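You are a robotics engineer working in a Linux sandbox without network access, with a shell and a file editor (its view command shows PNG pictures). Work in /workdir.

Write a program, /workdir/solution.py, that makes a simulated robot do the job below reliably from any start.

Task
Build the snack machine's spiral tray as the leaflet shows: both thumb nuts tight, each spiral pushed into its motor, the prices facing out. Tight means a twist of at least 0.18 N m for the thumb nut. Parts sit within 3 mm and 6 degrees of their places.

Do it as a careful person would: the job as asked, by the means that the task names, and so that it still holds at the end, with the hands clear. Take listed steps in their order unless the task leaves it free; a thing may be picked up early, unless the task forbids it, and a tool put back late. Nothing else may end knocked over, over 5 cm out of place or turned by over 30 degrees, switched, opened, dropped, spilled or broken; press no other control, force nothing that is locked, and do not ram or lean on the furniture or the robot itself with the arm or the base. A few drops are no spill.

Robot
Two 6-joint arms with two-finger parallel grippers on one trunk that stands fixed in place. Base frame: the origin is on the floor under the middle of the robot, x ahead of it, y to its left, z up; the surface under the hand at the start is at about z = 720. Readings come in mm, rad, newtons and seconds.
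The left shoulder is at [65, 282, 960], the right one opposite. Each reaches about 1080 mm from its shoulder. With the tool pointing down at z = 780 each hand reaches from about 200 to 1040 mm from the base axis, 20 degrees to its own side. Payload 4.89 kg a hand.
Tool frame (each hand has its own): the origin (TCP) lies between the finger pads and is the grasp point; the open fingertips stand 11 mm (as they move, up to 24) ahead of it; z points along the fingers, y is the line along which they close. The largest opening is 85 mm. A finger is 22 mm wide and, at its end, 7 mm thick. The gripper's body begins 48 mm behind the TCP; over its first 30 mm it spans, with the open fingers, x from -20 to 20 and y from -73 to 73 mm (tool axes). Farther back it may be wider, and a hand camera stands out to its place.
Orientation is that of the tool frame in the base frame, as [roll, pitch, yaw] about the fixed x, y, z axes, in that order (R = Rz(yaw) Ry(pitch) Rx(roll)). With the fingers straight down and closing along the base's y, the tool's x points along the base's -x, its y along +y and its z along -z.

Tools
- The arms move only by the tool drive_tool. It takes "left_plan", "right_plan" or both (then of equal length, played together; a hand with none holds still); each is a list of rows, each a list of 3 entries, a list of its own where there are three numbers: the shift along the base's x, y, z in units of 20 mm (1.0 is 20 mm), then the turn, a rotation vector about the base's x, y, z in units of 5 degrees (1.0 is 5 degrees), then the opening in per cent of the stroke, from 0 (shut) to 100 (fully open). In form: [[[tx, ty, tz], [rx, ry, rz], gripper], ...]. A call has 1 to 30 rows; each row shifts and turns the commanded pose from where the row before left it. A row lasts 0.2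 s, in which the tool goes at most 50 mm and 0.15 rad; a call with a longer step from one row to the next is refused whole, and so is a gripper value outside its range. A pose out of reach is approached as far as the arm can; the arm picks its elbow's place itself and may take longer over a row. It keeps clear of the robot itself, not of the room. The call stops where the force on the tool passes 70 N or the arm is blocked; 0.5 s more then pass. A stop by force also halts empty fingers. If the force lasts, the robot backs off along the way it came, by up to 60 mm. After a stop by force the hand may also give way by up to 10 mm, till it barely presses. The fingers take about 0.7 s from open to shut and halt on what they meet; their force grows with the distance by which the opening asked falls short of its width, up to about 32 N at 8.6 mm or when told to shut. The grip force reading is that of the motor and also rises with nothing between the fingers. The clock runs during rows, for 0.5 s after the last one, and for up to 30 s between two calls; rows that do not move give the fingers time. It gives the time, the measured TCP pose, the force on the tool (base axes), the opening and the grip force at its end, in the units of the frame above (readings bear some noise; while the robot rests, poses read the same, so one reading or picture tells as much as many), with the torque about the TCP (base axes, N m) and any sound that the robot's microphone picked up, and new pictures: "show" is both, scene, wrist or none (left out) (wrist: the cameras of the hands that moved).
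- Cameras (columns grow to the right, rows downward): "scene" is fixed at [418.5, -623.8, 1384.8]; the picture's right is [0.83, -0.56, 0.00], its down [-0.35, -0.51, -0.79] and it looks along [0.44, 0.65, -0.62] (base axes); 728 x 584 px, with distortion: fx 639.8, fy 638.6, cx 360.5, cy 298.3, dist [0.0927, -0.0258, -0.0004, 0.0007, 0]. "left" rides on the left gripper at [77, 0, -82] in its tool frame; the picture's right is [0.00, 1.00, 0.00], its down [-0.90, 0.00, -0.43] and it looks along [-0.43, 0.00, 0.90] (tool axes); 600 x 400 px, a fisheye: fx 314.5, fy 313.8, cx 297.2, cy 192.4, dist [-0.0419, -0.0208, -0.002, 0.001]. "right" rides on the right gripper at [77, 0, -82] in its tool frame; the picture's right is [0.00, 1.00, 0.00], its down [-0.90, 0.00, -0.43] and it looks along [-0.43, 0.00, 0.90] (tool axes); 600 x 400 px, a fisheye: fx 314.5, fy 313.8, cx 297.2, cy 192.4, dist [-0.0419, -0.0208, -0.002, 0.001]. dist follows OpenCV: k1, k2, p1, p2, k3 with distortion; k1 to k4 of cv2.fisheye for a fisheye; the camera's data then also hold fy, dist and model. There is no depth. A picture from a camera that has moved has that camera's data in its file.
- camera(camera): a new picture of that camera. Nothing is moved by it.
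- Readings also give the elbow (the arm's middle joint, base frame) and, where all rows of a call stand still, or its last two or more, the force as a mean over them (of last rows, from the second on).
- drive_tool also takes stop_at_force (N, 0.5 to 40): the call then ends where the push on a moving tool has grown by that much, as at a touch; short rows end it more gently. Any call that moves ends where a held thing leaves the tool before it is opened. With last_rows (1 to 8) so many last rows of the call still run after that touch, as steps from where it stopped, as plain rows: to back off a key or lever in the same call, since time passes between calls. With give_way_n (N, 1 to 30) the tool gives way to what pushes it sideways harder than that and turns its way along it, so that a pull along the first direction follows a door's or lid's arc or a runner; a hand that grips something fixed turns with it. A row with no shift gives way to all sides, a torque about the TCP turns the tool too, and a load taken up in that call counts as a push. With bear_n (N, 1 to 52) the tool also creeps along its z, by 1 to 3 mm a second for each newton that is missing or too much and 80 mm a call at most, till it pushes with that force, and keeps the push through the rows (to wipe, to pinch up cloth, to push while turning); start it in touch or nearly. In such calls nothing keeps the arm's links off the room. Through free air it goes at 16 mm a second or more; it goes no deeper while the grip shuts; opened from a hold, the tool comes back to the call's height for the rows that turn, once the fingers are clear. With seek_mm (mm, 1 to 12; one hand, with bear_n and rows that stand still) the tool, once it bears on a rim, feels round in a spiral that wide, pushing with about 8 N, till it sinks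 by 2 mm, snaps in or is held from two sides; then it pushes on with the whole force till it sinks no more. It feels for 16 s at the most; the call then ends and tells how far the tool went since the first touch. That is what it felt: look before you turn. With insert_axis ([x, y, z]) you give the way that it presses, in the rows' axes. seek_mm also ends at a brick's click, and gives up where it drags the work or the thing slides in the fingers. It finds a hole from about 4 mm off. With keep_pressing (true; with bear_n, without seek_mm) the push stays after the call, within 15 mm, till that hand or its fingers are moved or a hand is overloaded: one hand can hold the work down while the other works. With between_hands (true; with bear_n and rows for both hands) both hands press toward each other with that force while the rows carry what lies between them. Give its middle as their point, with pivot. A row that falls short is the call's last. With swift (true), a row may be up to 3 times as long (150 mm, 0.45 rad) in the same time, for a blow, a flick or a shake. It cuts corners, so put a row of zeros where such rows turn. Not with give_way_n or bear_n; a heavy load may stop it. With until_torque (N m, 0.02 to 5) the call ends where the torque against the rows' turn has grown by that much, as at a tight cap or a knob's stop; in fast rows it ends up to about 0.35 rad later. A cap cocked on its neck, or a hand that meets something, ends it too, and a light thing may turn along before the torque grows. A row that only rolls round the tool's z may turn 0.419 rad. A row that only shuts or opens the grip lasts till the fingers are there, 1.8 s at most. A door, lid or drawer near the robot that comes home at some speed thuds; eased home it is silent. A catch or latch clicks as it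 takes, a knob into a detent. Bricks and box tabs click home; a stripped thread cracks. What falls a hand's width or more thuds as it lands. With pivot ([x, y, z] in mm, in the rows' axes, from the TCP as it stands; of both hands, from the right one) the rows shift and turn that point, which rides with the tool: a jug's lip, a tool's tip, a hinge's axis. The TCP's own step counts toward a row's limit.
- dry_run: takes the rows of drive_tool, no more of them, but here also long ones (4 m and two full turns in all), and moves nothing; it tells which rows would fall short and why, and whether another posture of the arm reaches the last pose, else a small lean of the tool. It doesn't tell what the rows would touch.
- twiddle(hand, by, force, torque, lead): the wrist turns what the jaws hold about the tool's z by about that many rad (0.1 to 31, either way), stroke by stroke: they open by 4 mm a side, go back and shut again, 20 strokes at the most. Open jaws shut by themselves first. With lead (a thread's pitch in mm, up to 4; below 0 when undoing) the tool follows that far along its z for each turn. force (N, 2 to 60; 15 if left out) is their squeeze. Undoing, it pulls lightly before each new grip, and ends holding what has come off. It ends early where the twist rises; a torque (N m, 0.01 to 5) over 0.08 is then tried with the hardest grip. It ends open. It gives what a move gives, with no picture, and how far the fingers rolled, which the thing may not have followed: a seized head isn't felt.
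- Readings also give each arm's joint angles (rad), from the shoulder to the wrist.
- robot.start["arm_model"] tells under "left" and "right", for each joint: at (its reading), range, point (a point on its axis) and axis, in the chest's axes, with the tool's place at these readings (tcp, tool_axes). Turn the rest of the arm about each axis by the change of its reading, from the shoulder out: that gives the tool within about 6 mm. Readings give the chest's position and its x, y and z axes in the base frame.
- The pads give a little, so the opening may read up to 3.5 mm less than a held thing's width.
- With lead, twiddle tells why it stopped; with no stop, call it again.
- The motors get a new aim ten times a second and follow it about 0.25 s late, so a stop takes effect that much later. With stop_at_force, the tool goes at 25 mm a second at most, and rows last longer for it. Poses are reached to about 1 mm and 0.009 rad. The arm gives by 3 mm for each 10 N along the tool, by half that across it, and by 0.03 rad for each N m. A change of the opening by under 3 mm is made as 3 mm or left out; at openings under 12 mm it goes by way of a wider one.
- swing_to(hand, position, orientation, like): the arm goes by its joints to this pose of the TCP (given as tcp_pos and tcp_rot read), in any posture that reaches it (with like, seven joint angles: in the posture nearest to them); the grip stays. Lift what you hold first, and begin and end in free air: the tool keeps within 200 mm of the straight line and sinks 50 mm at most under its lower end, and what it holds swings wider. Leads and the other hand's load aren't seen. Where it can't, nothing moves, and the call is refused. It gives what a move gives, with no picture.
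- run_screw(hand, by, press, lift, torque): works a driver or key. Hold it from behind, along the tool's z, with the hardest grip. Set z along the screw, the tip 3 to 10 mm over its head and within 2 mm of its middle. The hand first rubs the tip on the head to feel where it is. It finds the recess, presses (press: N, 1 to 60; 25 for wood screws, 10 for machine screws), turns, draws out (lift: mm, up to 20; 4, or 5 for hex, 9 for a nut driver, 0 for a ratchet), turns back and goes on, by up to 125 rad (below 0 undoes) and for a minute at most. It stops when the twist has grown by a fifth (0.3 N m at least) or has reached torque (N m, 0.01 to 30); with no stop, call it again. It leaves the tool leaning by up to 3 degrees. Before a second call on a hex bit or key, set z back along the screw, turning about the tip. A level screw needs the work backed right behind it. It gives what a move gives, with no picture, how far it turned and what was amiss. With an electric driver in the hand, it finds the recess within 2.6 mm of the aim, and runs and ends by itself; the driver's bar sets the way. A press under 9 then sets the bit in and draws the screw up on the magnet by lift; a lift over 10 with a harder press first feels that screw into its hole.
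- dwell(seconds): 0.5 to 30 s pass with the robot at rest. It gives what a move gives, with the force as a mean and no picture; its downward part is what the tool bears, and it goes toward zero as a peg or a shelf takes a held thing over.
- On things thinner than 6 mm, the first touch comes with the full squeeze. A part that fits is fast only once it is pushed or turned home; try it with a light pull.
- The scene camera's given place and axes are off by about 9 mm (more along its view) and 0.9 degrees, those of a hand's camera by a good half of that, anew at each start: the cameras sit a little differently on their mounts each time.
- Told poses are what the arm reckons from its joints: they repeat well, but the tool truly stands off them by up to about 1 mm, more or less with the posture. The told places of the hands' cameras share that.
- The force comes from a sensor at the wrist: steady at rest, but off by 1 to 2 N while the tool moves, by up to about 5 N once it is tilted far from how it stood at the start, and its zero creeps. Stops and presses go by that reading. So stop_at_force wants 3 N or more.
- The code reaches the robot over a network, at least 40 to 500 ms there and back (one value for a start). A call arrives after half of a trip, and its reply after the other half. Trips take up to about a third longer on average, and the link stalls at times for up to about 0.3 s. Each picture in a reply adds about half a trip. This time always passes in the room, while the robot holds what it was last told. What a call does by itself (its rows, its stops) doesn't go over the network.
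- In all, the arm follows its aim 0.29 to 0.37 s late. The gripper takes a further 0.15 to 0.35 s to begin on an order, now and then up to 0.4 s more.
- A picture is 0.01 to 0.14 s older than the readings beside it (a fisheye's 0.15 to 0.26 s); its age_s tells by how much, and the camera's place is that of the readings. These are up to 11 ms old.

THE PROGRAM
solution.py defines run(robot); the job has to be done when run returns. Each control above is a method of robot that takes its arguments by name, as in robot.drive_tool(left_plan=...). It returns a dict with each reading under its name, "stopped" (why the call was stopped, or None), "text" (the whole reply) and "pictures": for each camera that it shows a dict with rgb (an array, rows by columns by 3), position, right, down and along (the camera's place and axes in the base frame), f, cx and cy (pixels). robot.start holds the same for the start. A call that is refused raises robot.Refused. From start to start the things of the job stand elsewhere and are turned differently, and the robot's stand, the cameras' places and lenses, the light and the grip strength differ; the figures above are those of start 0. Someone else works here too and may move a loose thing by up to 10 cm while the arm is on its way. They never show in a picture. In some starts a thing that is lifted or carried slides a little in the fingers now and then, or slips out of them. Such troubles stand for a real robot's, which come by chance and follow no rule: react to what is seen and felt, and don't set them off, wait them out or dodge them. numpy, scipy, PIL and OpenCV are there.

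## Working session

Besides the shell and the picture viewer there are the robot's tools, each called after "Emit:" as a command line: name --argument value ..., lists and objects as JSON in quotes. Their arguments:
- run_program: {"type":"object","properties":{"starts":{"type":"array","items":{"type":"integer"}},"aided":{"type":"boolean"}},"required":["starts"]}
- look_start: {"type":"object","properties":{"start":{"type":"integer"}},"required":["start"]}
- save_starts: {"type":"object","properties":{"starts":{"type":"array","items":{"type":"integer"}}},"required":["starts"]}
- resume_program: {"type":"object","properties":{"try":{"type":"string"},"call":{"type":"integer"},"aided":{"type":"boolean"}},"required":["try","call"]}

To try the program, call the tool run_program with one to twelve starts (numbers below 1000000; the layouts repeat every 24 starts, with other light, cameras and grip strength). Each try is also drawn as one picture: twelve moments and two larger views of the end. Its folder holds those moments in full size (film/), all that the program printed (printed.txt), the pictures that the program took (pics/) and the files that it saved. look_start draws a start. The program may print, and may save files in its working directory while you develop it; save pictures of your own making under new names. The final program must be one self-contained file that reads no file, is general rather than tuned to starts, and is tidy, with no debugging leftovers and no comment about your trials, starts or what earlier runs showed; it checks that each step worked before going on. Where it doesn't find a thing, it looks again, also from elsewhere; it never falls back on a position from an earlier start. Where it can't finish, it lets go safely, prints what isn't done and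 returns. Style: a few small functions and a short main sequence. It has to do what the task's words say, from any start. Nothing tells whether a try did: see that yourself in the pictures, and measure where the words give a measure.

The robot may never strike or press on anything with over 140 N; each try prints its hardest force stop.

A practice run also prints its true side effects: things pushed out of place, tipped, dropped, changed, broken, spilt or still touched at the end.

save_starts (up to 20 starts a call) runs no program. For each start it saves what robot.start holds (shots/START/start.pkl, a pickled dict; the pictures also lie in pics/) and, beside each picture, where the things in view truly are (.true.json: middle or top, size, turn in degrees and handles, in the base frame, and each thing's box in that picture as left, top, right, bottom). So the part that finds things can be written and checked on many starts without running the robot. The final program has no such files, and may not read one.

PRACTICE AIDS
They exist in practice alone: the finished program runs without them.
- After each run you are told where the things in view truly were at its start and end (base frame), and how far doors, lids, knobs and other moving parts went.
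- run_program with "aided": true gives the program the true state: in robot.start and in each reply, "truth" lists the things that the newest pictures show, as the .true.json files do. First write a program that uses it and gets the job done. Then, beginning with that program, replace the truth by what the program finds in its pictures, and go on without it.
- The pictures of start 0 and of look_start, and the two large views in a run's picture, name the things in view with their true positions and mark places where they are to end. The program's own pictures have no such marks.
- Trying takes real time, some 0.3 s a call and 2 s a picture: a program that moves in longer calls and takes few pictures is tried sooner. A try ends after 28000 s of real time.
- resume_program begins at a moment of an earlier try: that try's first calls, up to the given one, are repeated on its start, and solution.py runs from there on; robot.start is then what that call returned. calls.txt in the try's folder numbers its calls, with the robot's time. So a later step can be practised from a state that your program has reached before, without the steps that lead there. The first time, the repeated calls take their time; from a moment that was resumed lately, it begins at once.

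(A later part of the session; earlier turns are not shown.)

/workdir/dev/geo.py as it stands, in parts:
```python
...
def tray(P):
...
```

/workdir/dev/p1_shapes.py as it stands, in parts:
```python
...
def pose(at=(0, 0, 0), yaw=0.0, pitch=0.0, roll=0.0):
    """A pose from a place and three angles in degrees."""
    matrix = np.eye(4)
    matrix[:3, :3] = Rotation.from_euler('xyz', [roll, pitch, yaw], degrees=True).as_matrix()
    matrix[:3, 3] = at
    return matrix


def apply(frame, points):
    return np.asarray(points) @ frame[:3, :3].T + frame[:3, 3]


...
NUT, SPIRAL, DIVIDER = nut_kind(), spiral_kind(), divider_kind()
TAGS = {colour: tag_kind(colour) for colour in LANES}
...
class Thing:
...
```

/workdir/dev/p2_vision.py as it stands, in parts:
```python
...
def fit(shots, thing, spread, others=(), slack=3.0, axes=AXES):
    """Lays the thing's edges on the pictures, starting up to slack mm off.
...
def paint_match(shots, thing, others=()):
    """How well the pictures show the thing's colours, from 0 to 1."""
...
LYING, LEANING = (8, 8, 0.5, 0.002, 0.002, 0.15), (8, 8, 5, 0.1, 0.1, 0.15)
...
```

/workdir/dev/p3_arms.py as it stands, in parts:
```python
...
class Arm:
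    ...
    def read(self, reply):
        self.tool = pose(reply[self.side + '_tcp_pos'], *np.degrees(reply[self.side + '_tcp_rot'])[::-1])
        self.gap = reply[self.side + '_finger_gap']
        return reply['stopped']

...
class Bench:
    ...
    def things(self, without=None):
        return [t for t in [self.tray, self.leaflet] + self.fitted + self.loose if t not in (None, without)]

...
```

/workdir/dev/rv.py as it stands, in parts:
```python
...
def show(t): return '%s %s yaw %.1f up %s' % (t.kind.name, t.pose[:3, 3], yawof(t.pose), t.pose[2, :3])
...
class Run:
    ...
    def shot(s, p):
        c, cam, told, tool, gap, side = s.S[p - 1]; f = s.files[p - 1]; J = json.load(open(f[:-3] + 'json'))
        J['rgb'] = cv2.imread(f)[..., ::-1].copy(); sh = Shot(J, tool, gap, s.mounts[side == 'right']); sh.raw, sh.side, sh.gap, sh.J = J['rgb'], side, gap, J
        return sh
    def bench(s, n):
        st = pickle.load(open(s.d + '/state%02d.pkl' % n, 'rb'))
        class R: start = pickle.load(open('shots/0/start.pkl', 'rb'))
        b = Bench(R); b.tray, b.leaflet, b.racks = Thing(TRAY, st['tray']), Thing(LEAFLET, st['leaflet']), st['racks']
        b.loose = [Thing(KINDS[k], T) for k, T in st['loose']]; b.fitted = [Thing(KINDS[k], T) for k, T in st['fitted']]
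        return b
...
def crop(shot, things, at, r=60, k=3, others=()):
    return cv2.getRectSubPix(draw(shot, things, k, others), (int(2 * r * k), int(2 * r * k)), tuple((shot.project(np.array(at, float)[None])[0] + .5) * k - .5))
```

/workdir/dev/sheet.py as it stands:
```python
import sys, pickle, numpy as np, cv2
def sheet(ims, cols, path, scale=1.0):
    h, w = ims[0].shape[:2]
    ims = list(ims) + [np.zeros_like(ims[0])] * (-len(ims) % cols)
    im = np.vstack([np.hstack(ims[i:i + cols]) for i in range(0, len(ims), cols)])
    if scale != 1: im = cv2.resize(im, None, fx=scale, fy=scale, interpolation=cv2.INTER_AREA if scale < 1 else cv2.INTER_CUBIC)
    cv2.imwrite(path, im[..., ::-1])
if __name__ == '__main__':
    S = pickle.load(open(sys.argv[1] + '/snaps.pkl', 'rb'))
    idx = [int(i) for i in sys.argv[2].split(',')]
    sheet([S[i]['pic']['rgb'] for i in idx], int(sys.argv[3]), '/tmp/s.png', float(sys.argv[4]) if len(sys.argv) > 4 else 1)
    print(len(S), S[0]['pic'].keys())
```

View /tmp/s.png

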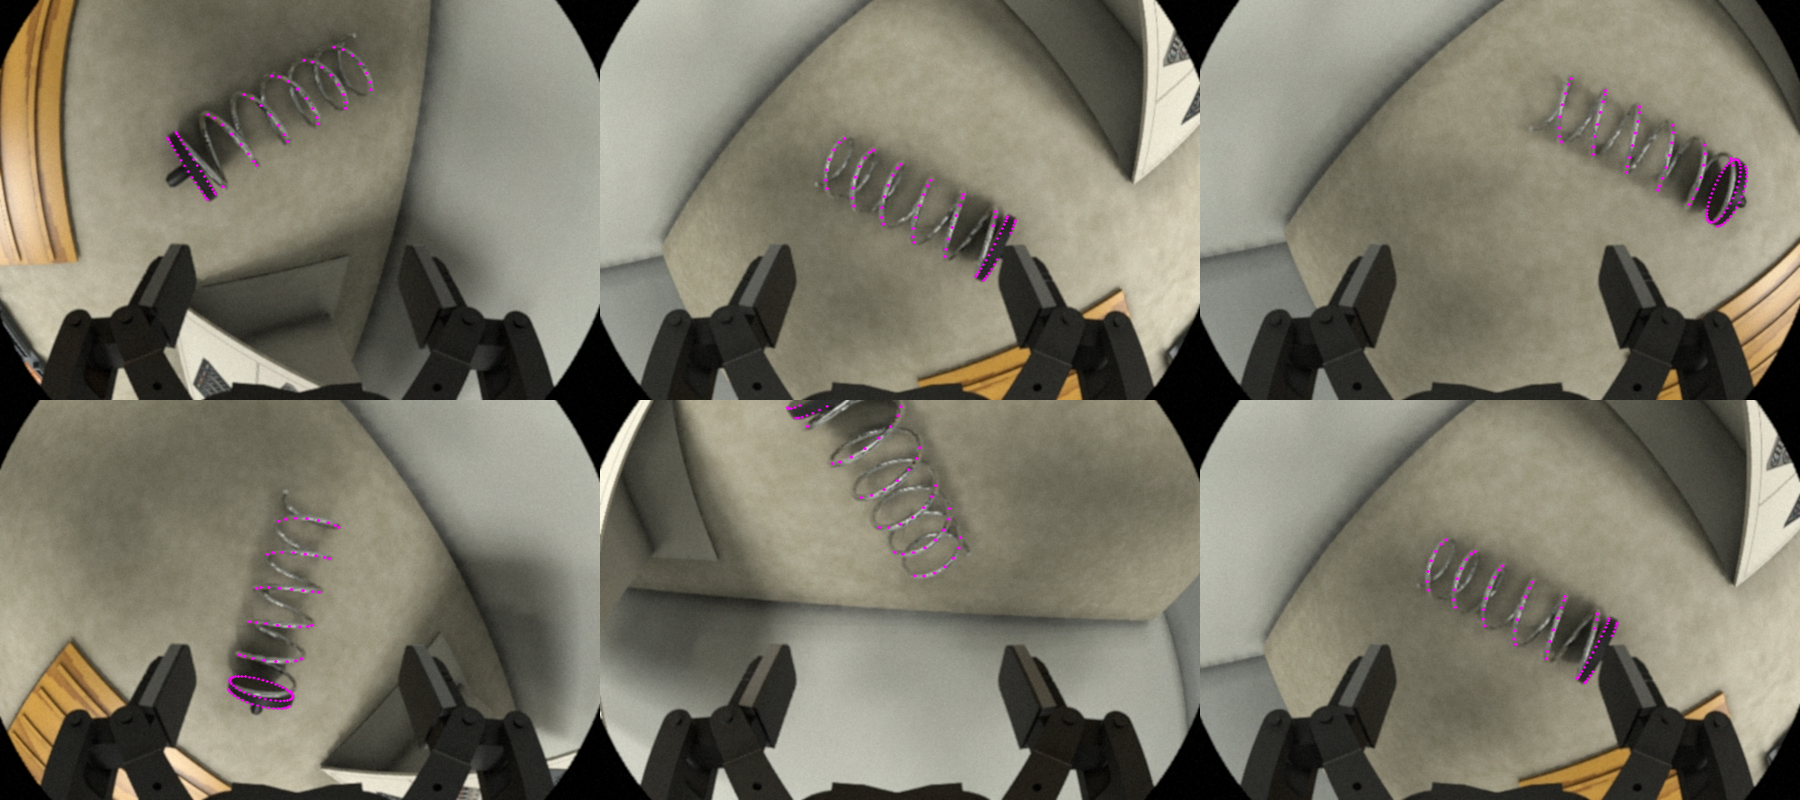

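```bash
cd /workdir && sed -n '222,290p' runs/021_start4/printed.txt | grep -v "^    " | cut -c1-210; echo; sed -n '160,232p' runs/021_start13/printed.txt | grep -v "^    "| cut -c1-210
```

```text
1213 c469 p116 sight spi 0.61 [ 0.  -0.5 -0.   0.  -0.   0. ]; spi 0.56 [ 0.8 -0.3 -0.9  0.1  0.8  0.2]; tra 0.68 [-0.4 -0.2  0.3  0.  -0.  -0.1]; tra 0.43 [-3.5 -0.8  0.6  0.  -0.  -1.4] 
1215 c471 p117 sight spi 0.60 [-0.  -0.  -0.   0.  -0.   0.2]; spi 0.65 [ 0.4 -0.  -0.   0.  -0.6  0.2]; tra 0.67 [-0.1  0.   0.3  0.  -0.   0.1]; tra 0.46 [-3.5  5.5  0.3  0.  -0.  -2.2] 
1216 c472 p117 settle [737.1  13.8 771.4] err [-0.1 -0.2 -0.1 -0.1  0.2  0.1] 
1218 c473 p117 feel [-0.  -0.  -8.9] left 4.8 F [-0.6 -1.3  1. ] M [18. -4.  6.] gap 49.7 
1224 c475 p117 feel [21.   0.5  0. ] left -1.5 F [-0.8 -0.7 -0.7] M [  8. -10.   3.] gap 49.7 
1233 c481 p119 tray tra 0.79 [ 0.4  0.2  0.1  0.  -0.  -0. ]; tra 0.47 [-1.2  0.2 -0.7  0.   0.  -0.2] tray[694.1 124.7 720.1] y1.3 up1.00
1233 c481 p119 examine (spiral[693.3  10.4 751.2] y1.8 up-0.98, 0.52) moved [  -4.    -1.8    0.2 -100.2   -2.7    0.3]
1233 c481 p119 plan hop 2.9 right w50 goal[   0.7 -112.5   31. ] y0 tilt 15 at [ 57.    3.  -16.7] 
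1243 c484 p120 spiral above 0.54 [-0.5  0.6 -0.  -0.   0.  -0. ]
1249 c489 p120 settle [749.7  12.8 805.1] err [ 0.4 -0.4  0.8  0.   0.1 -0. ] 
1251 c490 p120 feel [ -0.   -0.  -37.8] left -0.1 F [0.2 0.3 0.8] M [-5. 11. -2.] gap 59.0 
1253 c491 p120 jaws gap 49.7 F [0.3 2.3 3.7] 
1257 c494 p121 sight spi 0.51 [0.1 0.3 0.  0.  0.  0.1]; spi 0.53 [-1.6  0.7  2.3  0.1 -0.5  0.4]; tra 0.56 [ 1.3  0.1  0.  -0.  -0.   0.5]; tra 0.33 [-3.5 -2.   0.3  0.  -0.  -0.8] 
1259 c496 p122 sight spi 0.51 [0.1 0.5 0.  0.  0.  0.1]; spi 0.48 [-2.1  0.3  2.8  0.  -1.9  0.1]; tra 0.64 [-0.1 -0.2  0.4  0.  -0.  -0.1]; tra 0.52 [-4.4  2.6  0.1  0.   0.  -1.2] 
1261 c497 p122 settle [739.2  12.7 771.4] err [-0.2 -0.2  0.  -0.3  0.2  0. ] 
1262 c498 p122 feel [-0. -0. -9.] left 5.6 F [-0.3  0.5  1. ] M [-5.  0. -1.] gap 49.3 
1267 c500 p122 feel [21.   0.6  0. ] left 12.8 F [-1.8  0.3  0.3] M [-11.   4.  -4.] gap 49.3 
1269 c503 p123 sight spi 0.55 [-0.1 -0.2  0.   0.   0.  -0. ]; spi 0.48 [-1.6  0.8  2.7  0.1 -1.8  0.5]; tra 0.65 [ 0.2 -0.1  0.  -0.  -0.   0.1]; tra 0.52 [-4.2  2.2 -0.   0.   0.  -0.4] 
1271 c504 p123 settle [739.6  12.8 771. ] err [-0.1 -0.  -0.5 -0.2 -0.4 -0. ] 
1272 c505 p123 feel [-0.  -0.  -8.5] left 6.0 F [-0.1  0.2  1.9] M [-5.  9. -2.] gap 49.3 
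1276 c507 p123 feel [21.   0.7  0. ] left 13.5 F [-1.2  0.4  0.9] M [-8. -3. -4.] gap 49.3 
1279 c510 p124 sight spi 0.52 [-0.2 -0.  -0.   0.   0.   0.1]; spi 0.55 [-1.5 -0.2  1.7  0.  -0.2  0.1]; tra 0.70 [-1.1  0.3  0.2  0.  -0.  -0.3]; tra 0.41 [-3.1  2.3 -0.3  0.   0.  -0.6] 
1283 c513 p124 settle [737.6  13.  771.1] err [ 0.1  0.  -0.   0.  -0.1  0.1] 
1284 c514 p124 feel [-0. -0. -9.] left 5.9 F [-0.8  0.8  1.5] M [-11.  -2.  -4.] gap 49.3 
1289 c516 p124 feel [21.   0.5  0. ] left 10.9 F [-1.1  0.4  1.4] M [-10.   5.  -4.] gap 49.3 
1292 c519 p125 sight spi 0.55 [-0.1  0.1  0.   0.   0.  -0. ]; spi 0.53 [-2.3  0.4  2.4  0.1 -0.8  0.3]; tra 0.56 [ 0.1 -0.2 -0.1  0.   0.  -0. ]; tra 0.44 [-3.8  2.3 -0.4  0.1  0.  -0.5] 
1297 c524 p125 settle [737.5  12.6 770.8] err [ 0.8 -0.4 -0.3 -0.3 -0.2 -0. ] 
1299 c525 p125 feel [-0.  -0.  -8.7] left 6.0 F [-0.3  0.5  1.9] M [-11.   6.  -3.] gap 49.3 
1303 c527 p125 feel [21.   0.5 -0. ] left 11.4 F [-1.   0.7  1.3] M [-17.   5.  -7.] gap 49.3 
1315 c535 p125 settle [749.5  13.  771. ] err [-0.6  0.  -0.5  0.2  0.   0.3] 
1316 c536 p125 feel [-0.  -0.  -8.5] left 7.5 F [-0.5  0.4  1.3] M [-10.  12.  -3.] gap 49.3 
Trouble: the spiral does not go in.
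1349 c561 p136 tray tra 0.79 [ 0.8 -0.1 -0.5  0.   0.   0.2]; tra 0.79 [ 0.8 -0.2 -0.6  0.   0.   0.2] tray[695.3 124.4 719.5] y1.7 up1.00
1363 c569 p140 survey 
1363 c569 p140 === install spiral [   0.7 -112.5   31. ]
1384 c573 p142 tray tra 0.79 [ 0.  -0.1  0.3  0.  -0.  -0. ]; tra 0.78 [-0.  -0.1  0.2  0.  -0.   0. ] tray[695.4 124.3 720.3] y1.7 up1.00
1384 c573 p142 examine (spiral[673.6   4.3 751.3] y3.2 up-1.00, 0.54) moved [-0.2  0.8 -0.1 -3.5  0.3 -0.4]
1384 c573 p142 plan hop 4.2 right w50 goal[   0.7 -112.5   31. ] y0 tilt 15 at [ 56.2  -1.2 -19.9] 
1394 c576 p143 spiral above 0.53 [ 0.  -0.1  0.   0.  -0.   0.2]
1397 c578 p143 settle [729.6   7.4 808.3] err [-0.1  0.2 -0.3  0.1  0.  -0.2] 
1399 c579 p143 feel [ -0.   -0.  -36.7] left -0.4 F [0.3 0.5 1.9] M [-10.  16.  -2.] gap 59.0 
1401 c580 p143 jaws gap 48.2 F [-0.1  0.4  2.3] 
1405 c583 p144 sight spi 0.69 [ 0.  -0.3 -0.   0.  -0.   0.1]; spi 0.70 [-0.3 -0.1  1.8  0.   0.2  0.1]; tra 0.73 [-0.3  0.1 -0.   0.  -0.   0.1]; tra 0.42 [-3.9 -0.6  0.5  0.  -0.  -1.2] 
1407 c585 p145 sight spi 0.67 [ 0.1  0.1 -0.   0.  -0.   0.1]; spi 0.70 [-0.7 -0.1  2.2  0.1  0.1  0.2]; tra 0.71 [-0.4  0.3  0.  -0.   0.  -0.2]; tra 0.41 [-5.5  2.9 -0.5  0.   0.  -1.7] 
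1413 c590 p145 settle [737.6  13.7 774. ] err [-0.4 -0.4 -0.1 -0.1 -0.2  0.2] 
1415 c591 p145 feel [-0.  -0.  -8.9] left 6.4 F [0.  1.2 1.6] M [-16.   1.  -5.] gap 48.2 
1421 c593 p145 feel [21.   0.6 -0. ] left 2.1 F [-1.4  0.5  1.8] M [-12.  -3.  -4.] gap 48.2 
1430 c599 p147 tray tra 0.76 [ 0.6  0.1 -0.1  0.  -0.1  0.1]; tra 0.40 [-1.7  0.  -0.8 -0.  -0.1  0.1] tray[695.3 124.8 719.9] y1.7 up1.00
1430 c599 p147 examine (spiral[698.6  10.9 750.9] y1.8 up-1.00, 0.49) moved [-0.8 -1.5  0.1 -0.5  0.   0.1]
1430 c599 p147 === install divider [-12.  75.  32.]
1439 c603 p149 examine (divider[ 663.2 -195.   754. ] y90.6 up1.00, 0.64) moved [-0.5  0.6  1.6 -0.1 -0.  -0. ]
1439 c603 p149 plan hop 2.2 left w4 goal[-12.  75.  32.] y180 tilt 0 at [-0.  -0.  39.9] 
1450 c606 p150 divider above 0.67 [ 0.3  0.2  0.  -0.   0.   0. ]
1456 c611 p150 settle [ 663.5 -194.8  813.9] err [-0.3 -0.9 -0.3 -0.   0.3 -0.1] 
1458 c612 p150 feel [ -0.   -0.  -19.7] left 0.2 F [-0.7 -0.9  0.1] M [12. -9.  3.] gap 13.3 
1459 c613 p150 jaws gap 4.0 F [-0.7 -0.7  0.1] 
1465 c616 p151 sight div 0.60 [-0.  -0.5  0.  -0.   0.   0. ]; div 0.64 [-0.5 -0.5  1.9 -0.  -5.7 -0. ]; tra 0.87 [ 0.2 -0.4 -0.   0.   0.  -0.1]; tra 0.87 [ 0.1 -0.4 -0.1  0.   0.  -0.1] 
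1467 c618 p152 sight div 0.58 [-0.  -0.1  0.  -0.   0.  -0. ]; div 0.65 [-0.8 -0.2  2.1 -0.  -5.4 -0. ]; tra 0.91 [0.3 0.1 0.1 0.  0.  0. ]; tra 0.44 [-3.1 -2.6  0.   0.  -0.  -1.6] 
1473 c623 p152 settle [682.2 199.8 812.2] err [-0.  -0.2 -0.2 -0.  -0.3 -0.2] 

1050 c343 p86 tray tra 0.69 [-0.4  0.3 -0.1  0.   0.  -0.1]; tra 0.53 [ 2.   0.2  0.4 -0.   0.1 -0.1] tray[701.4 204.8 719.9] y1.6 up1.00
1050 c343 p86 examine (nut[798.6 132.6 802.7] y46.5 up1.00, 0.56) moved [ 0.2  0.1 -5.3  0.   0.   0. ]
1050 c343 p86 === install spiral [  0.7 112.5  31. ]
1060 c347 p88 examine (spiral[669.5 520.  750.7] y-85.0 up-0.96, 0.53) moved [ 0.3 -0.  -0.3  1.9 -9.9  0.1]
1060 c347 p88 plan hop 1.8 left w50 goal[  0.7 112.5  31. ] y0 tilt 15 at [ 56.7  -4.8 -17.2] 
1071 c350 p89 spiral above 0.51 [-0.3 -0.1  0.  -0.  -0.  -0.3]
1074 c352 p89 settle [673.9 463.2 804.7] err [-0.1 -0.1  0.2  0.1  0.1 -0.2] 
1077 c353 p89 feel [ -0.   -0.  -37.2] left -0.1 F [0.3 0.2 0.8] M [2. 5. 5.] gap 59.1 
1079 c354 p89 jaws gap 49.9 F [0.5 0.1 0.9] 
1086 c357 p90 sight spi 0.56 [-0.  -0.7  0.  -0.   0.  -0. ]; spi 0.62 [-0.4 -0.7  3.5 -0.1  1.1 -0.3]; tra 0.74 [-0.   0.3 -0.2  0.   0.   0. ]; tra 0.74 [ 0.1  0.2 -0.3  0.   0.   0. ] 
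1089 c359 p91 sight spi 0.60 [-0.  -0.8  0.   0.   0.   0.1]; spi 0.59 [-1.1 -0.7  4.2 -0.  -0.5 -0.1]; tra 0.72 [ 0.2 -0.2 -0.3  0.   0.  -0.1]; tra 0.68 [ 0.4 -1.  -0.4  0.   0.   0.2] 
1097 c364 p91 settle [738.6 320.  771.7] err [-0.1  0.1  1.4  0.2 -0.  -0.2] 
1098 c365 p91 feel [ -0.   -0.  -10.4] left 10.4 F [1.5 1.4 0.4] M [-17.  24.   3.] gap 48.1 
1103 c367 p91 feel [21.   0.6 -0. ] left 13.6 F [ 1.3  0.7 -1.4] M [-12.   8.   3.] gap 48.1 
1106 c370 p92 sight spi 0.54 [-0. -1.  0.  0.  0.  0.]; spi 0.53 [-1.  -0.1  4.3  0.  -1.6  0.2]; tra 0.69 [ 0.2  0.2 -0.4  0.   0.   0. ]; tra 0.64 [ 0.5 -0.7 -0.6  0.   0.   0.4] 
1113 c375 p92 settle [738.6 321.1 771.6] err [ 0.6 -0.1  1.5 -0.  -0.   0.3] 
1115 c376 p92 feel [ -0.   -0.  -10.5] left 10.4 F [1.7 0.8 0.1] M [-15.  19.   3.] gap 48.1 
1119 c378 p92 feel [21.   0.6 -0. ] left 14.2 F [ 0.1  0.6 -1.7] M [-10.  13.   4.] gap 48.1 
1122 c381 p93 sight spi 0.54 [ 0.1 -0.7 -0.  -0.  -0.  -0. ]; spi 0.59 [-0.5  0.5  5.8 -0.  -1.2 -0. ]; tra 0.69 [-0.4 -0.3 -0.1  0.   0.  -0.1]; tra 0.66 [-0.2 -1.1 -0.4  0.   0.   0.2] 
1130 c386 p93 settle [738.4 321.5 771.9] err [ 0.2 -0.   1.  -0.  -0.1  0.2] 
1131 c387 p93 feel [ -0.  -0. -10.] left 10.0 F [ 2.6  0.7 -0.3] M [-10.  19.   4.] gap 48.1 
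1135 c389 p93 feel [21.   0.6 -0. ] left 14.8 F [ 0.5  0.8 -1.5] M [-9. 23.  5.] gap 48.1 
1138 c392 p94 sight spi 0.53 [ 0.  -0.5 -0.  -0.   0.  -0. ]; spi 0.56 [-1.1  0.1  6.   0.  -2.1  0.1]; tra 0.70 [ 0.  -0.  -0.2  0.   0.   0. ]; tra 0.66 [ 0.2 -0.8 -0.5  0.   0.   0.3] 
1146 c397 p94 settle [738.3 322.  771.8] err [ 0.5  0.3  1.3 -0.3  0.2 -0.1] 
1147 c398 p94 feel [ -0.   -0.  -10.3] left 10.2 F [ 1.3  1.1 -0.8] M [-16.  17.   2.] gap 48.1 
1152 c400 p94 feel [21.   0.6 -0. ] left 14.6 F [ 0.7  1.  -1.4] M [-12.  22.   3.] gap 48.1 
1168 c408 p94 settle [674.3 463.6 770.8] err [ 0.5  0.2  2.4 -0.1 -0.4 -0.1] 
1169 c409 p94 feel [ -0.   -0.  -11.4] left 11.5 F [ 1.2 -0.1  2. ] M [-1.  5.  4.] gap 48.3 
Trouble: the spiral does not go in.
1210 c434 p105 tray tra 0.80 [ 0.  -0.1 -0.   0.1 -0.   0. ]; tra 0.80 [ 0.  -0.1 -0.   0.1 -0.   0. ] tray[701.5 204.7 720. ] y1.6 up1.00
1231 c443 p109 survey 
1231 c443 p109 === install spiral [  0.7 112.5  31. ]
1245 c447 p111 examine (spiral[668.6 520.3 751. ] y-84.9 up-1.00, 0.54) moved [ 0.3  0.1  0.3  0.6 -2.1 -0.1]
1245 c447 p111 plan hop 1.8 left w50 goal[  0.7 112.5  31. ] y0 tilt 15 at [ 56.7  -1.  -17.7] 
1256 c450 p112 spiral above 0.53 [-0.6 -0.1 -0.   0.  -0.  -0.1]
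1262 c454 p112 settle [672.9 463.4 805. ] err [ 0.1 -0.1 -0.1 -0.   0.   0.2] 
1265 c455 p112 feel [ -0.   -0.  -36.9] left 0.0 F [0.3 0.1 0.4] M [3. 4. 6.] gap 59.1 
1267 c456 p112 jaws gap 49.2 F [0.2 0.  0.3] 
1274 c459 p113 sight spi 0.68 [-0.1  0.7 -0.   0.  -0.   0.1]; spi 0.69 [-0.6  0.5  2.   0.1 -0.1  0.2]; tra 0.74 [-0.3  0.4 -0.2  0.   0.   0.1]; tra 0.74 [-0.3  0.4 -0.2  0.   0.   0.1] 
1277 c461 p114 sight spi 0.65 [-0.1  0.  -0.   0.   0.   0.1]; spi 0.68 [-0.4  0.2  1.1  0.1  0.4  0.2]; tra 0.71 [ 0.7 -0.3 -0.   0.   0.  -0.1]; tra 0.62 [ 1.3 -1.5 -0.2 -0.   0.   0.6] 
1284 c466 p114 settle [738.4 317.9 771.6] err [-0.1 -0.3 -0.   0.1  0.   0.1] 
1286 c467 p114 feel [-0. -0. -9.] left 5.3 F [ 1.3  0.9 -0.6] M [-10.  10.   4.] gap 49.2 
1292 c469 p114 feel [21.   0.6 -0. ] left 3.6 F [-0.4  1.2 -1.5] M [-10.  10.   6.] gap 49.2 
1302 c475 p116 tray tra 0.77 [-0.5 -0.1 -0.2  0.   0.  -0. ]; tra 0.76 [-0.5 -0.1 -0.3  0.   0.   0. ] tray[701.4 204.7 719.8] y1.6 up1.00
1302 c475 p116 examine (spiral[699.1 316.4 751. ] y1.3 up-1.00, 0.47) moved [ 0.1 -0.8  0.1 -7.4 -0.  -0.2]
1302 c475 p116 === install spiral [ 0.7 37.5 31. ]
1311 c479 p118 examine (spiral[749.8 526.6 751.2] y-85.2 up-0.97, 0.54) moved [ 0.6  0.   0.5  1.3 -7.2  0.2]
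1311 c479 p118 plan hop 1.7 left w50 goal[ 0.7 37.5 31. ] y0 tilt 15 at [ 56.8  -4.  -17. ] 
1322 c482 p119 spiral above 0.49 [-0.5  0.3 -0.  -0.  -0.  -0.3]
1329 c487 p119 settle [753.8 470.1 805.2] err [ 0.3 -0.6 -0.3  0.  -0.1 -0. ] 
1332 c488 p119 feel [ -0.   -0.  -36.7] left 0.6 F [0.2 0.3 0.4] M [2. 3. 7.] gap 59.1 
1334 c489 p119 jaws gap 49.7 F [0.2 0.1 0.2] 
1341 c492 p120 sight spi 0.70 [-0.2  0.2 -0.   0.  -0.  -0. ]; spi 0.71 [-1.   0.2  2.1  0.  -0.4  0. ]; tra 0.77 [ 0.2 -0.  -0.2  0.   0.  -0. ]; tra 0.59 [ 0.6 -2.8 -1.4 -0.   0.   1.2] 
1344 c494 p121 sight spi 0.64 [-0.1 -0.  -0.   0.  -0.   0. ]; spi 0.70 [-1.2 -0.2  2.3  0.  -0.5  0. ]; tra 0.72 [ 0.2 -0.3 -0.4  0.1  0.   0.1]; tra 0.61 [-0.2 -2.6 -0.6  0.   0.   1.6] 
1351 c499 p121 settle [741.4 242.8 771.6] err [ 0.   0.4  0.3  0.  -0.   0.1] 
1353 c500 p121 feel [-0.  -0.  -9.3] left 6.1 F [ 1.6  1.6 -0.1] M [-13.  24.   4.] gap 49.7 
1360 c502 p121 feel [21.   0.6 -0. ] left 3.0 F [ 1.5  1.3 -1.5] M [-15.  15.   5.] gap 49.7 
1370 c508 p123 tray tra 0.79 [-0.3  0.2 -0.1  0.1  0.  -0. ]; tra 0.78 [-0.4  0.2 -0.2  0.   0.   0. ] tray[701.5 204.6 719.9] y1.6 up1.00
1370 c508 p123 examine (spiral[701.  240.8 750.7] y1.9 up-0.98, 0.51) moved [-0.2 -1.3 -0.3 -2.   0.4  0.3]
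1370 c508 p123 === install spiral [  0.7 -37.5  31. ]
```

```bash
cd /workdir && sed -n '56,66p;205,377p' runs/021_start19/printed.txt | grep -v "^    [^s]\| tray tra\|settle" | sed 's/; tra .*//' | cut -c1-170
```

```text
 280 c111 p35 examine (motor[608.5  68.8 753.5] y-176.7 up1.00, 0.56) moved [ 0.2  0.3 -0.6 -0.  -0.   0.9]
 280 c111 p35 === install motor [95.  37.5 34. ]
 293 c115 p37 examine (motor[ 837.6 -138.7  747.3] y-139.5 up1.00, 0.61) moved [ 0.3  0.4 -0.3  0.  -0.  -0.1]
 293 c115 p37 plan hop 1.0 right w28 goal[95.  37.5 34. ] y0 tilt 0 at [-0.   0.  25.5] 
 304 c118 p38 motor above 0.60 [ 0.1  0.3  0.  -0.   0.  -0.3]
 315 c124 p38 feel [ -0.   -0.  -31.8] left -0.3 F [0.1 0.4 0.8] M [-4.  3.  2.] gap 36.8 
 317 c125 p38 jaws gap 28.1 F [-0.1  0.4  0.8] 
 318 c126 p38 read stopped in row 5 (right hand): the held thing left the tool; the commanded pose is now the  
Trouble: the right arm did not arrive (stopped in row 5 (right hand): the held thing left the tool; the commanded pose is now the measured one).
1290 c407 p111 sight spi 0.50 [ 0.2 -0.2  0.   0.  -0.  -0. ]; spi 0.59 [-0.3 -0.   2.7  0.   2.5 -0. ]
1300 c413 p111 feel [-0. -0. -9.] left 5.5 F [-1.1 -1.4  1.6] M [ 20. -20.  -4.] gap 49.6 
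1307 c415 p111 feel [-21.   -0.8   0. ] left 3.1 F [-0.1 -1.2  1. ] M [ 18. -23.  -6.] gap 49.6 
1321 c421 p113 examine (spiral[692.6 148.2 750.3] y-177.3 up0.33, 0.45) moved [ -6.9   1.1  -0.7 -98.5  -4.6   0.2]
1321 c421 p113 plan hop 3.9 left w50 goal[ 0.7 37.5 31. ] y0 tilt 28 at [ 50.5 -19.6   6.8] 
1325 c423 p114 spiral above 0.50 [ 1.  -1.2 -0.   0.  -0.  -0.4]
1331 c425 p114 feel [ -0.   -0.  -37.1] left 0.2 F [-0.8 -1.4  1.2] M [ 17. -21.  -6.] gap 59.2 
1333 c426 p114 jaws gap 47.6 F [-3.1 -3.2  6.1] 
1335 c427 p114 read stopped in row 3 (left hand): the held thing left the tool; the commanded pose is now the   
Trouble: the left arm did not arrive (stopped in row 3 (left hand): the held thing left the tool; the commanded pose is now the measured one).
1410 c461 p129 survey 
    spiral[1024.   482.2  747.7] y173.5 up-1.00
    spiral[834.2 519.5 751. ] y-88.8 up-0.99
    spiral[695.  160.3 751.1] y-168.2 up0.02 [24s]
1410 c461 p129 === install spiral [ 0.7 37.5 31. ]
1444 c465 p131 examine (spiral[708.9 163.8 750.6] y-169.0 up0.51, 0.46) moved [  13.5    2.7   -0.3 -144.8  -29.3   -1.4]
1444 c465 p131 plan hop 2.2 left w50 goal[ 0.7 37.5 31. ] y0 tilt 15 at [56.7 15.2  9.1] 
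1454 c468 p132 spiral above 0.34 [ 0.7 -1.   0.  -0.  -0.   0. ]
1466 c474 p132 feel [ -0.   -0.  -37.1] left -0.7 F [-1.2 -1.8  0.8] M [ 24. -22.  -3.] gap 59.2 
1469 c475 p132 jaws gap 47.6 F [ 1.1 -3.7  1.3] 
1473 c478 p133 sight spi 0.32 [ 0. -0.  0.  0. -0. -0.]; spi 0.43 [ 0.2  0.4  1.1  0.   4.2 -0. ]; ..12..
1476 c480 p134 sight spi 0.38 [ 0.1 -0.3  0.   0.  -0.  -0. ]; spi 0.49 [-2.  -0.1  8.4 -0.   7.   0. ]; ..12..
1487 c486 p134 feel [ -0.   -0.  -14.6] left 13.4 F [-0.7 -1.5  1.6] M [18. -7. -4.] gap 48.4 
1492 c488 p134 feel [-21.   -0.8   0. ] left 13.8 F [ 0.3 -1.5  0.5] M [ 19. -19.  -5.] gap 48.4 
1495 c491 p135 sight spi 0.32 [-0.  -0.6 -0.   0.   0.  -0. ]; spi 0.44 [-2.8  2.1  7.8  0.   5.8 -0. ]; ..12..
1506 c497 p135 feel [-0.  -0.  -9.1] left 3.0 F [-0.5 -1.4  2.1] M [ 16. -11.   0.] gap 48.4 
1512 c499 p135 feel [-21.   -0.8   0. ] left 11.9 F [ 1.  -1.3  0.7] M [19.  9. -3.] gap 48.4 
1515 c502 p136 sight spi 0.44 [ 0.1 -0.5  0.   0.  -0.  -0.1]; spi 0.50 [-3.  -0.5 10.  -0.   2.7  0. ]; ..12..
1520 c504 p136 feel [-0.  -0.  -9.4] left 2.7 F [-0.4 -2.   1.6] M [ 27. -12.  -1.] gap 48.4 
1526 c506 p136 feel [-21.   -0.8   0. ] left 11.5 F [ 1.  -1.4  0.8] M [21.  4. -3.] gap 48.4 
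1529 c509 p137 sight spi 0.46 [ 0.   0.2 -0.   0.   0.  -0. ]; spi 0.47 [-3.1 -0.3  9.9 -0.   3.  -0.1]; ..12..
1540 c515 p137 feel [-0.  -0.  -9.2] left 3.1 F [-0.5 -1.1  0.9] M [ 16. -10.  -1.] gap 48.4 
1545 c517 p137 feel [-21.   -0.8   0. ] left 11.6 F [ 1.1 -1.   0.6] M [13.  0. -1.] gap 48.4 
1562 c526 p137 feel [-0.  -0.  -8.6] left 8.6 F [ 0.  -1.5  2.7] M [ 18. -15.  -3.] gap 47.6 
Trouble: the spiral does not go in.
1638 c561 p152 survey 
    spiral[1023.9  482.2  747.6] y173.9 up-1.00
    spiral[834.1 519.4 751.1] y-89.0 up-0.99
    spiral[722.9 169.  751. ] y-168.2 up-1.00 [7s]
1638 c561 p152 === install spiral [ 0.7 37.5 31. ]
1659 c565 p154 examine (spiral[729.5 170.6 752. ] y-167.8 up0.18, 0.46) moved [  6.    0.8   1.6 101.4  21.5   0.4]
1659 c565 p154 plan hop 1.8 left w50 goal[ 0.7 37.5 31. ] y0 tilt 15 at [56.9 16.8  3.1] 
1671 c568 p155 spiral above 0.39 [-0.2 -0.4  0.  -0.  -0.   0.1]
1683 c574 p155 feel [ -0.   -0.  -37.3] left 0.5 F [-0.9 -1.1  1.2] M [ 16. -21.  -2.] gap 59.2 
1685 c575 p155 jaws gap 46.7 F [-2.1 -3.5  3.1] 
1690 c578 p156 sight spi 0.38 [ 0.1  1.   0.  -0.  -0.1  0. ]; spi 0.41 [-0.4  0.1  3.5  0.   0.9  0. ]; ..12..
1693 c580 p157 sight spi 0.47 [ 0.   0.5 -0.   0.  -0.   0. ]; spi 0.51 [ 3.  -0.4  4.3 -0.   9.6  0.1]; ..12..
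1703 c586 p157 feel [-0.  -0.  -8.1] left 7.8 F [-0.7 -1.   1.9] M [11. -9. -4.] gap 46.4 
1707 c588 p157 feel [-21.   -0.7  -0. ] left 19.9 F [-0.7 -1.9 -0.1] M [ 23. -33.  -7.] gap 46.4 
1711 c591 p158 sight spi 0.48 [-0.1  0.2 -0.   0.   0.  -0. ]; spi 0.49 [-0.5  1.   4.5  0.   4.5 -0.1]; ..12..
1721 c597 p158 feel [-0.  -0.  -9.1] left 8.2 F [-0.1 -0.4  1.4] M [ 23. -13.  10.] gap 46.4 
1726 c599 p158 feel [-21.  -1.  -0.] left 16.6 F [ 0.7 -1.2 -0.1] M [ 16. -18.  -5.] gap 46.4 
1729 c602 p159 sight spi 0.47 [-0.  -0.2 -0.   0.   0.  -0.1]; spi 0.49 [ 1.9 -0.   3.6 -0.   6.8  0.1]; ..12..
1739 c608 p159 feel [ -0.  -0. -10.] left 8.7 F [ 0.8 -1.4  1.6] M [ 17. -22.  -5.] gap 46.1 
1743 c610 p159 feel [-21.  -1.  -0.] left 21.1 F [ 0.9 -1.5 -0.4] M [ 21. -14.  -7.] gap 46.1 
1747 c613 p160 sight spi 0.51 [-0.   0.1 -0.   0.   0.  -0. ]; spi 0.48 [ 0.   1.2  4.1 -0.   5.1  0.1]
1757 c619 p160 feel [-0.  -0.  -8.1] left 8.0 F [-1.5 -1.1  0.2] M [ 17. -20.  -5.] gap 46.1 
1761 c621 p160 feel [-21.   -1.3  -0. ] left 19.8 F [ 0.4 -1.4  0.6] M [ 21. -15.  -6.] gap 46.1 
1777 c630 p160 feel [ -0.   -0.  -10.9] left 10.6 F [ 0.2 -4.1  1.7] M [ 9. -1. -9.] gap 46.1 
Trouble: the spiral does not go in.
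1851 c664 p175 survey 
    spiral[1024.   482.8  748.5] y174.2 up-1.00
    spiral[834.3 519.6 751.5] y-88.9 up-0.99
    spiral[727.2 152.6 750.9] y-175.7 up-1.00 [29s]
1851 c664 p175 === install spiral [ 0.7 37.5 31. ]
1892 c668 p177 examine (spiral[734.  153.1 752.2] y-175.2 up0.36, 0.45) moved [  6.5  -0.3   1.4 109.    8.8   1.3]
1892 c668 p177 plan hop 1.7 left w50 goal[ 0.7 37.5 31. ] y0 tilt 15 at [56.8 16.2  6.2] 
1903 c671 p178 spiral above 0.42 [-0.4 -0.   0.  -0.  -0.   0.1]
1915 c677 p178 feel [ -0.  -0. -37.] left 0.3 F [-0.7 -1.7  0.8] M [ 23. -14.  -3.] gap 59.2 
1917 c678 p178 jaws gap 46.7 F [-1.4 -1.   3.1] 
1922 c681 p179 sight spi 0.40 [-0.   2.4 -0.  -0.   0.   0.1]; spi 0.40 [-0.1  1.6  1.1 -0.   0.4  0.1]; ..12..
Trouble: the spiral slipped out.
1998 c716 p194 survey 
    spiral[1024.   482.3  748.1] y173.8 up-1.00
    spiral[834.4 519.4 751.2] y-88.9 up-0.99
    spiral[719.5 137.7 751.5] y177.1 up-0.98 [26s]
1998 c716 p194 === install spiral [ 0.7 37.5 31. ]
2033 c720 p196 examine (spiral[719.  137.7 751.4] y177.1 up-0.99, 0.51) moved [-0.6 -0.8  0.1 -3.3 -0.  -0. ]
2033 c720 p196 plan hop 2.3 left w50 goal[ 0.7 37.5 31. ] y0 tilt 15 at [ 56.9   2.6 -17.1] 
2044 c723 p197 spiral above 0.55 [ 0.1 -0.6 -0.   0.   0.   0. ]
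2050 c725 p197 feel [ -0.   -0.  -36.6] left -0.1 F [-0.8 -1.7  0.3] M [ 23. -15.  -4.] gap 59.2 
2052 c726 p197 jaws gap 49.6 F [-0.9 -1.7  0.4] 
2057 c729 p198 sight spi 0.48 [-0.1  0.1 -0.  -0.  -0.   0. ]; spi 0.52 [-3.4 -1.4  4.4  0.  -0.6 -0. ]; ..12..
2060 c731 p199 sight spi 0.48 [-0.  -0.4 -0.  -0.  -0.  -0. ]; spi 0.50 [-3.1  0.5  3.9 -0.  -0.7  0.1]; ..12..
2064 c733 p199 feel [-0.  -0.  -8.8] left 7.9 F [-0.9 -0.9  0. ] M [ 13. -10.  -1.] gap 49.3 
2069 c735 p199 feel [-21.   -1.4   0. ] left 12.3 F [ 0.  -1.1  0.6] M [ 15. -24.  -2.] gap 49.3 
2073 c738 p200 sight spi 0.35 [-0.  -0.2  0.  -0.  -0.   0. ]; spi 0.46 [-5.4  1.1  9.  -0.   3.1  0.1]; ..12..
2083 c744 p200 feel [ -0.  -0. -10.] left 10.0 F [-0.2 -1.7  0.5] M [ 20. -14.  -4.] gap 49.3 
2090 c746 p200 feel [-21.   -1.4   0. ] left -0.8 F [ 1.   0.7 -0.6] M [ 25. -14.  -8.] gap 49.3 
2106 c752 p202 examine (spiral[708.9 144.7 751.9] y-176.2 up-0.99, 0.45) moved [ 0.2 -0.5  0.9  0.4 -0.9 -0. ]
2106 c752 p202 === install spiral [  0.7 -37.5  31. ]
2118 c756 p204 examine (spiral[835.2 519.3 751.1] y-88.9 up-0.96, 0.46) moved [ 0.7 -0.1 -0.1  1.1 -7.4 -0. ]
2118 c756 p204 plan hop 1.6 left w50 goal[  0.7 -37.5  31. ] y0 tilt 15 at [ 56.7  -4.7 -17.3] 
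2123 c758 p205 spiral above 0.40 [ 0.1  0.6 -0.  -0.   0.  -0.5]
2135 c764 p205 feel [ -0.   -0.  -36.5] left -0.1 F [-0.7 -1.2  1.1] M [ 19. -12.   3.] gap 58.9 
2137 c765 p205 jaws gap 49.6 F [-0.4 -0.8  1.1] 
2145 c768 p206 sight spi 0.51 [ 0.1 -0.4  0.  -0.  -0.   0. ]; spi 0.65 [ 0.3  0.3  2.6 -0.   3.4  0. ]
2148 c770 p207 sight spi 0.51 [-0.   0.9 -0.   0.   0.  -0. ]; spi 0.59 [ 0.3  1.1  2.1 -0.   3.   0. ]
2158 c776 p207 feel [-0.  -0.  -8.6] left 4.4 F [-0.7 -0.8  0.4] M [  9. -30.  -2.] gap 49.6 
2165 c778 p207 feel [-21.   -1.4   0. ] left 4.0 F [ 0.3 -1.2 -1. ] M [ 18. -11.  -6.] gap 49.6 
2176 c784 p209 examine (spiral[703.5 218.9 751.2] y-176.3 up-0.97, 0.50) moved [-0.2 -1.   0.4  1.9 -0.4 -0.1]
2176 c784 p209 === install spiral [   0.7 -112.5   31. ]
2196 c789 p211 examine (spiral[1024.3  482.8  748. ] y174.0 up-1.00, 0.38) moved [ 0.3  0.5 -0.1 -0.1 -0.3  0.3]
Trouble: a spiral is not where it was.
2280 c822 p226 survey 
```

```bash
cd /workdir && cat > /tmp/a.py <<'E'
exec(open('dev/rv.py').read())
ims=[]
for d,ps,n,y in [('021_start19',(112,113,114),8,37.5),('021_start9',(92,93,94),7,112.5),('021_start13',(115,116),7,112.5)]:
    R=Run('runs/'+d); b=R.bench(n)
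    t=Thing(SPIRAL,b.tray.pose@pose((0.7,y,31),0,0,180))
    for p in ps:
        s=R.shot(p); ims.append(crop(s,[t] if p%2 else [],apply(t.pose,(50,0,0)),75,2.6,b.fitted))
sheet(ims,4,'/tmp/s.png')
E
python /tmp/a.py
```

```text
(no output)
```

View /tmp/s.png

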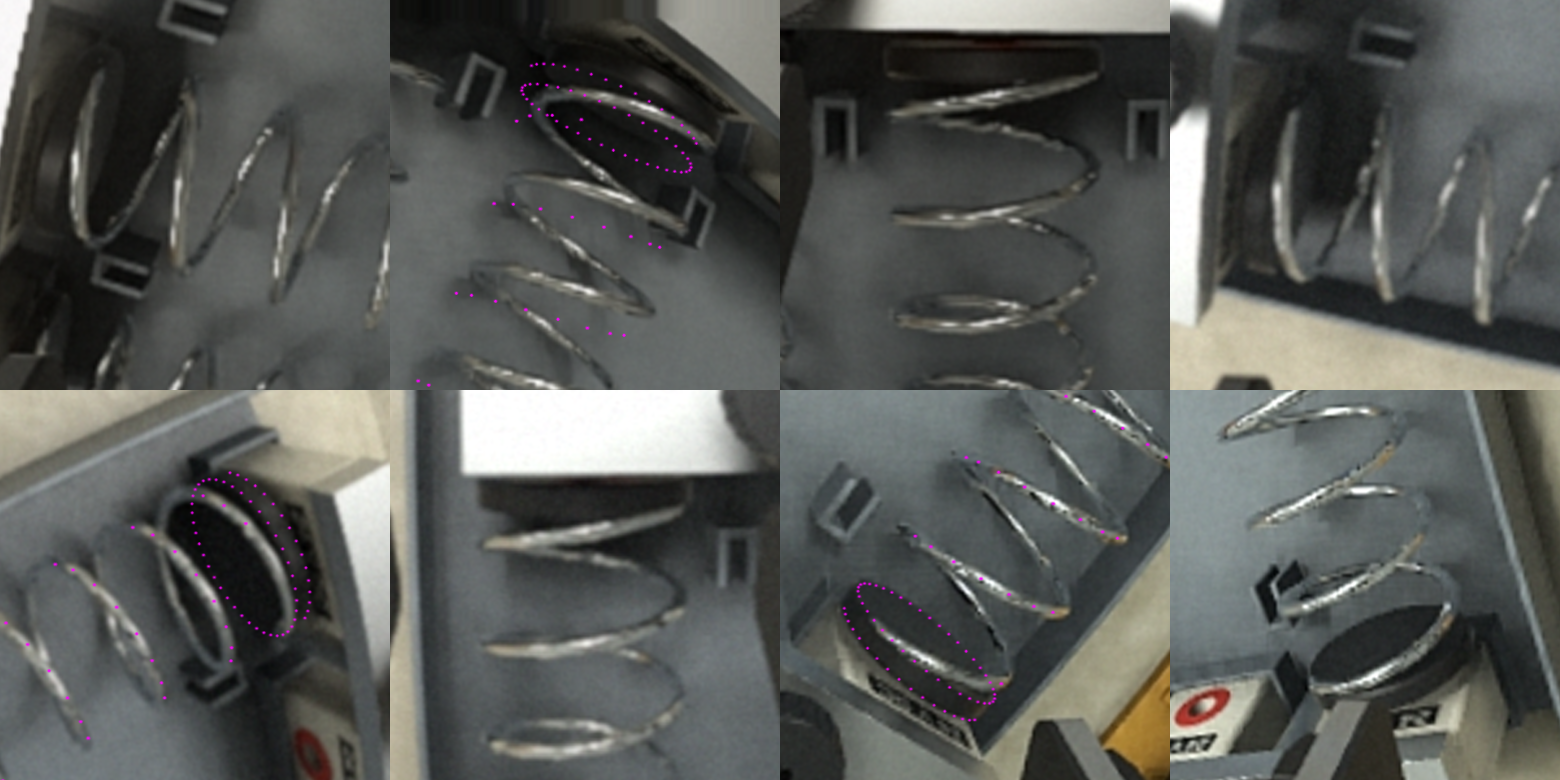

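```bash
cd /workdir && cat > /tmp/a.py <<'E'
exec(open('dev/rv.py').read())
R=Run('021_start19'); b=R.bench(14); S=[R.shot(p) for p in (367,368)]
t=Thing(TAGS['blue'],pose((816.8,152.6,741.8),3.8)); oth=[o for o in b.things() if o.kind is not t.kind]
for sl in (1,2,3,4):
    f,s=fit(S,t,LYING,oth,sl); print(sl,show(f),s, paint_match(S,f,oth))
    f,s=fit(S,t,LEANING,oth,sl); print(sl,show(f),s)
for s in S: f,q=fit([s],t,LYING,oth,2); print(s.side,s.camera[:3,3],show(f),q)
sheet([crop(s,[t],t.pose[:3,3],60,5,oth) for s in S],2,'/tmp/s.png')
E
python /tmp/a.py
```

```text
1 blue tag [816.43 152.6  741.43] yaw 3.7 up [ 0. -0.  1.] 0.7664188254472297 0.6495950046411891
1 blue tag [816.88 152.68 741.37] yaw 3.6 up [0.03 0.   1.  ] 0.7679424966171374
2 blue tag [816.43 152.6  741.43] yaw 3.7 up [ 0. -0.  1.] 0.7637865486210189 0.6495338478234642
2 blue tag [816.91 152.67 741.38] yaw 3.7 up [0.03 0.   1.  ] 0.7671351083999127
3 blue tag [816.44 152.6  741.43] yaw 3.7 up [ 0. -0.  1.] 0.762353563749392 0.6494914044084078
3 blue tag [817.97 151.43 744.75] yaw 2.8 up [ 0.19 -0.07  0.98] 0.5685356860544637
4 blue tag [813.33 151.77 742.75] yaw -1.8 up [0. 0. 1.] 0.4517324330924341 0.49200466549067295
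4 blue tag [814.75 152.04 741.63] yaw 1.4 up [0.18 0.05 0.98] 0.5105449373041955
left [923.29 162.88 938.78] blue tag [816.58 152.75 741.68] yaw 3.5 up [-0.  0.  1.] 0.6780077751676923
left [733.28 111.98 938.75] blue tag [816.28 152.42 741.72] yaw 4.0 up [ 0. -0.  1.] 0.698016016511049
```

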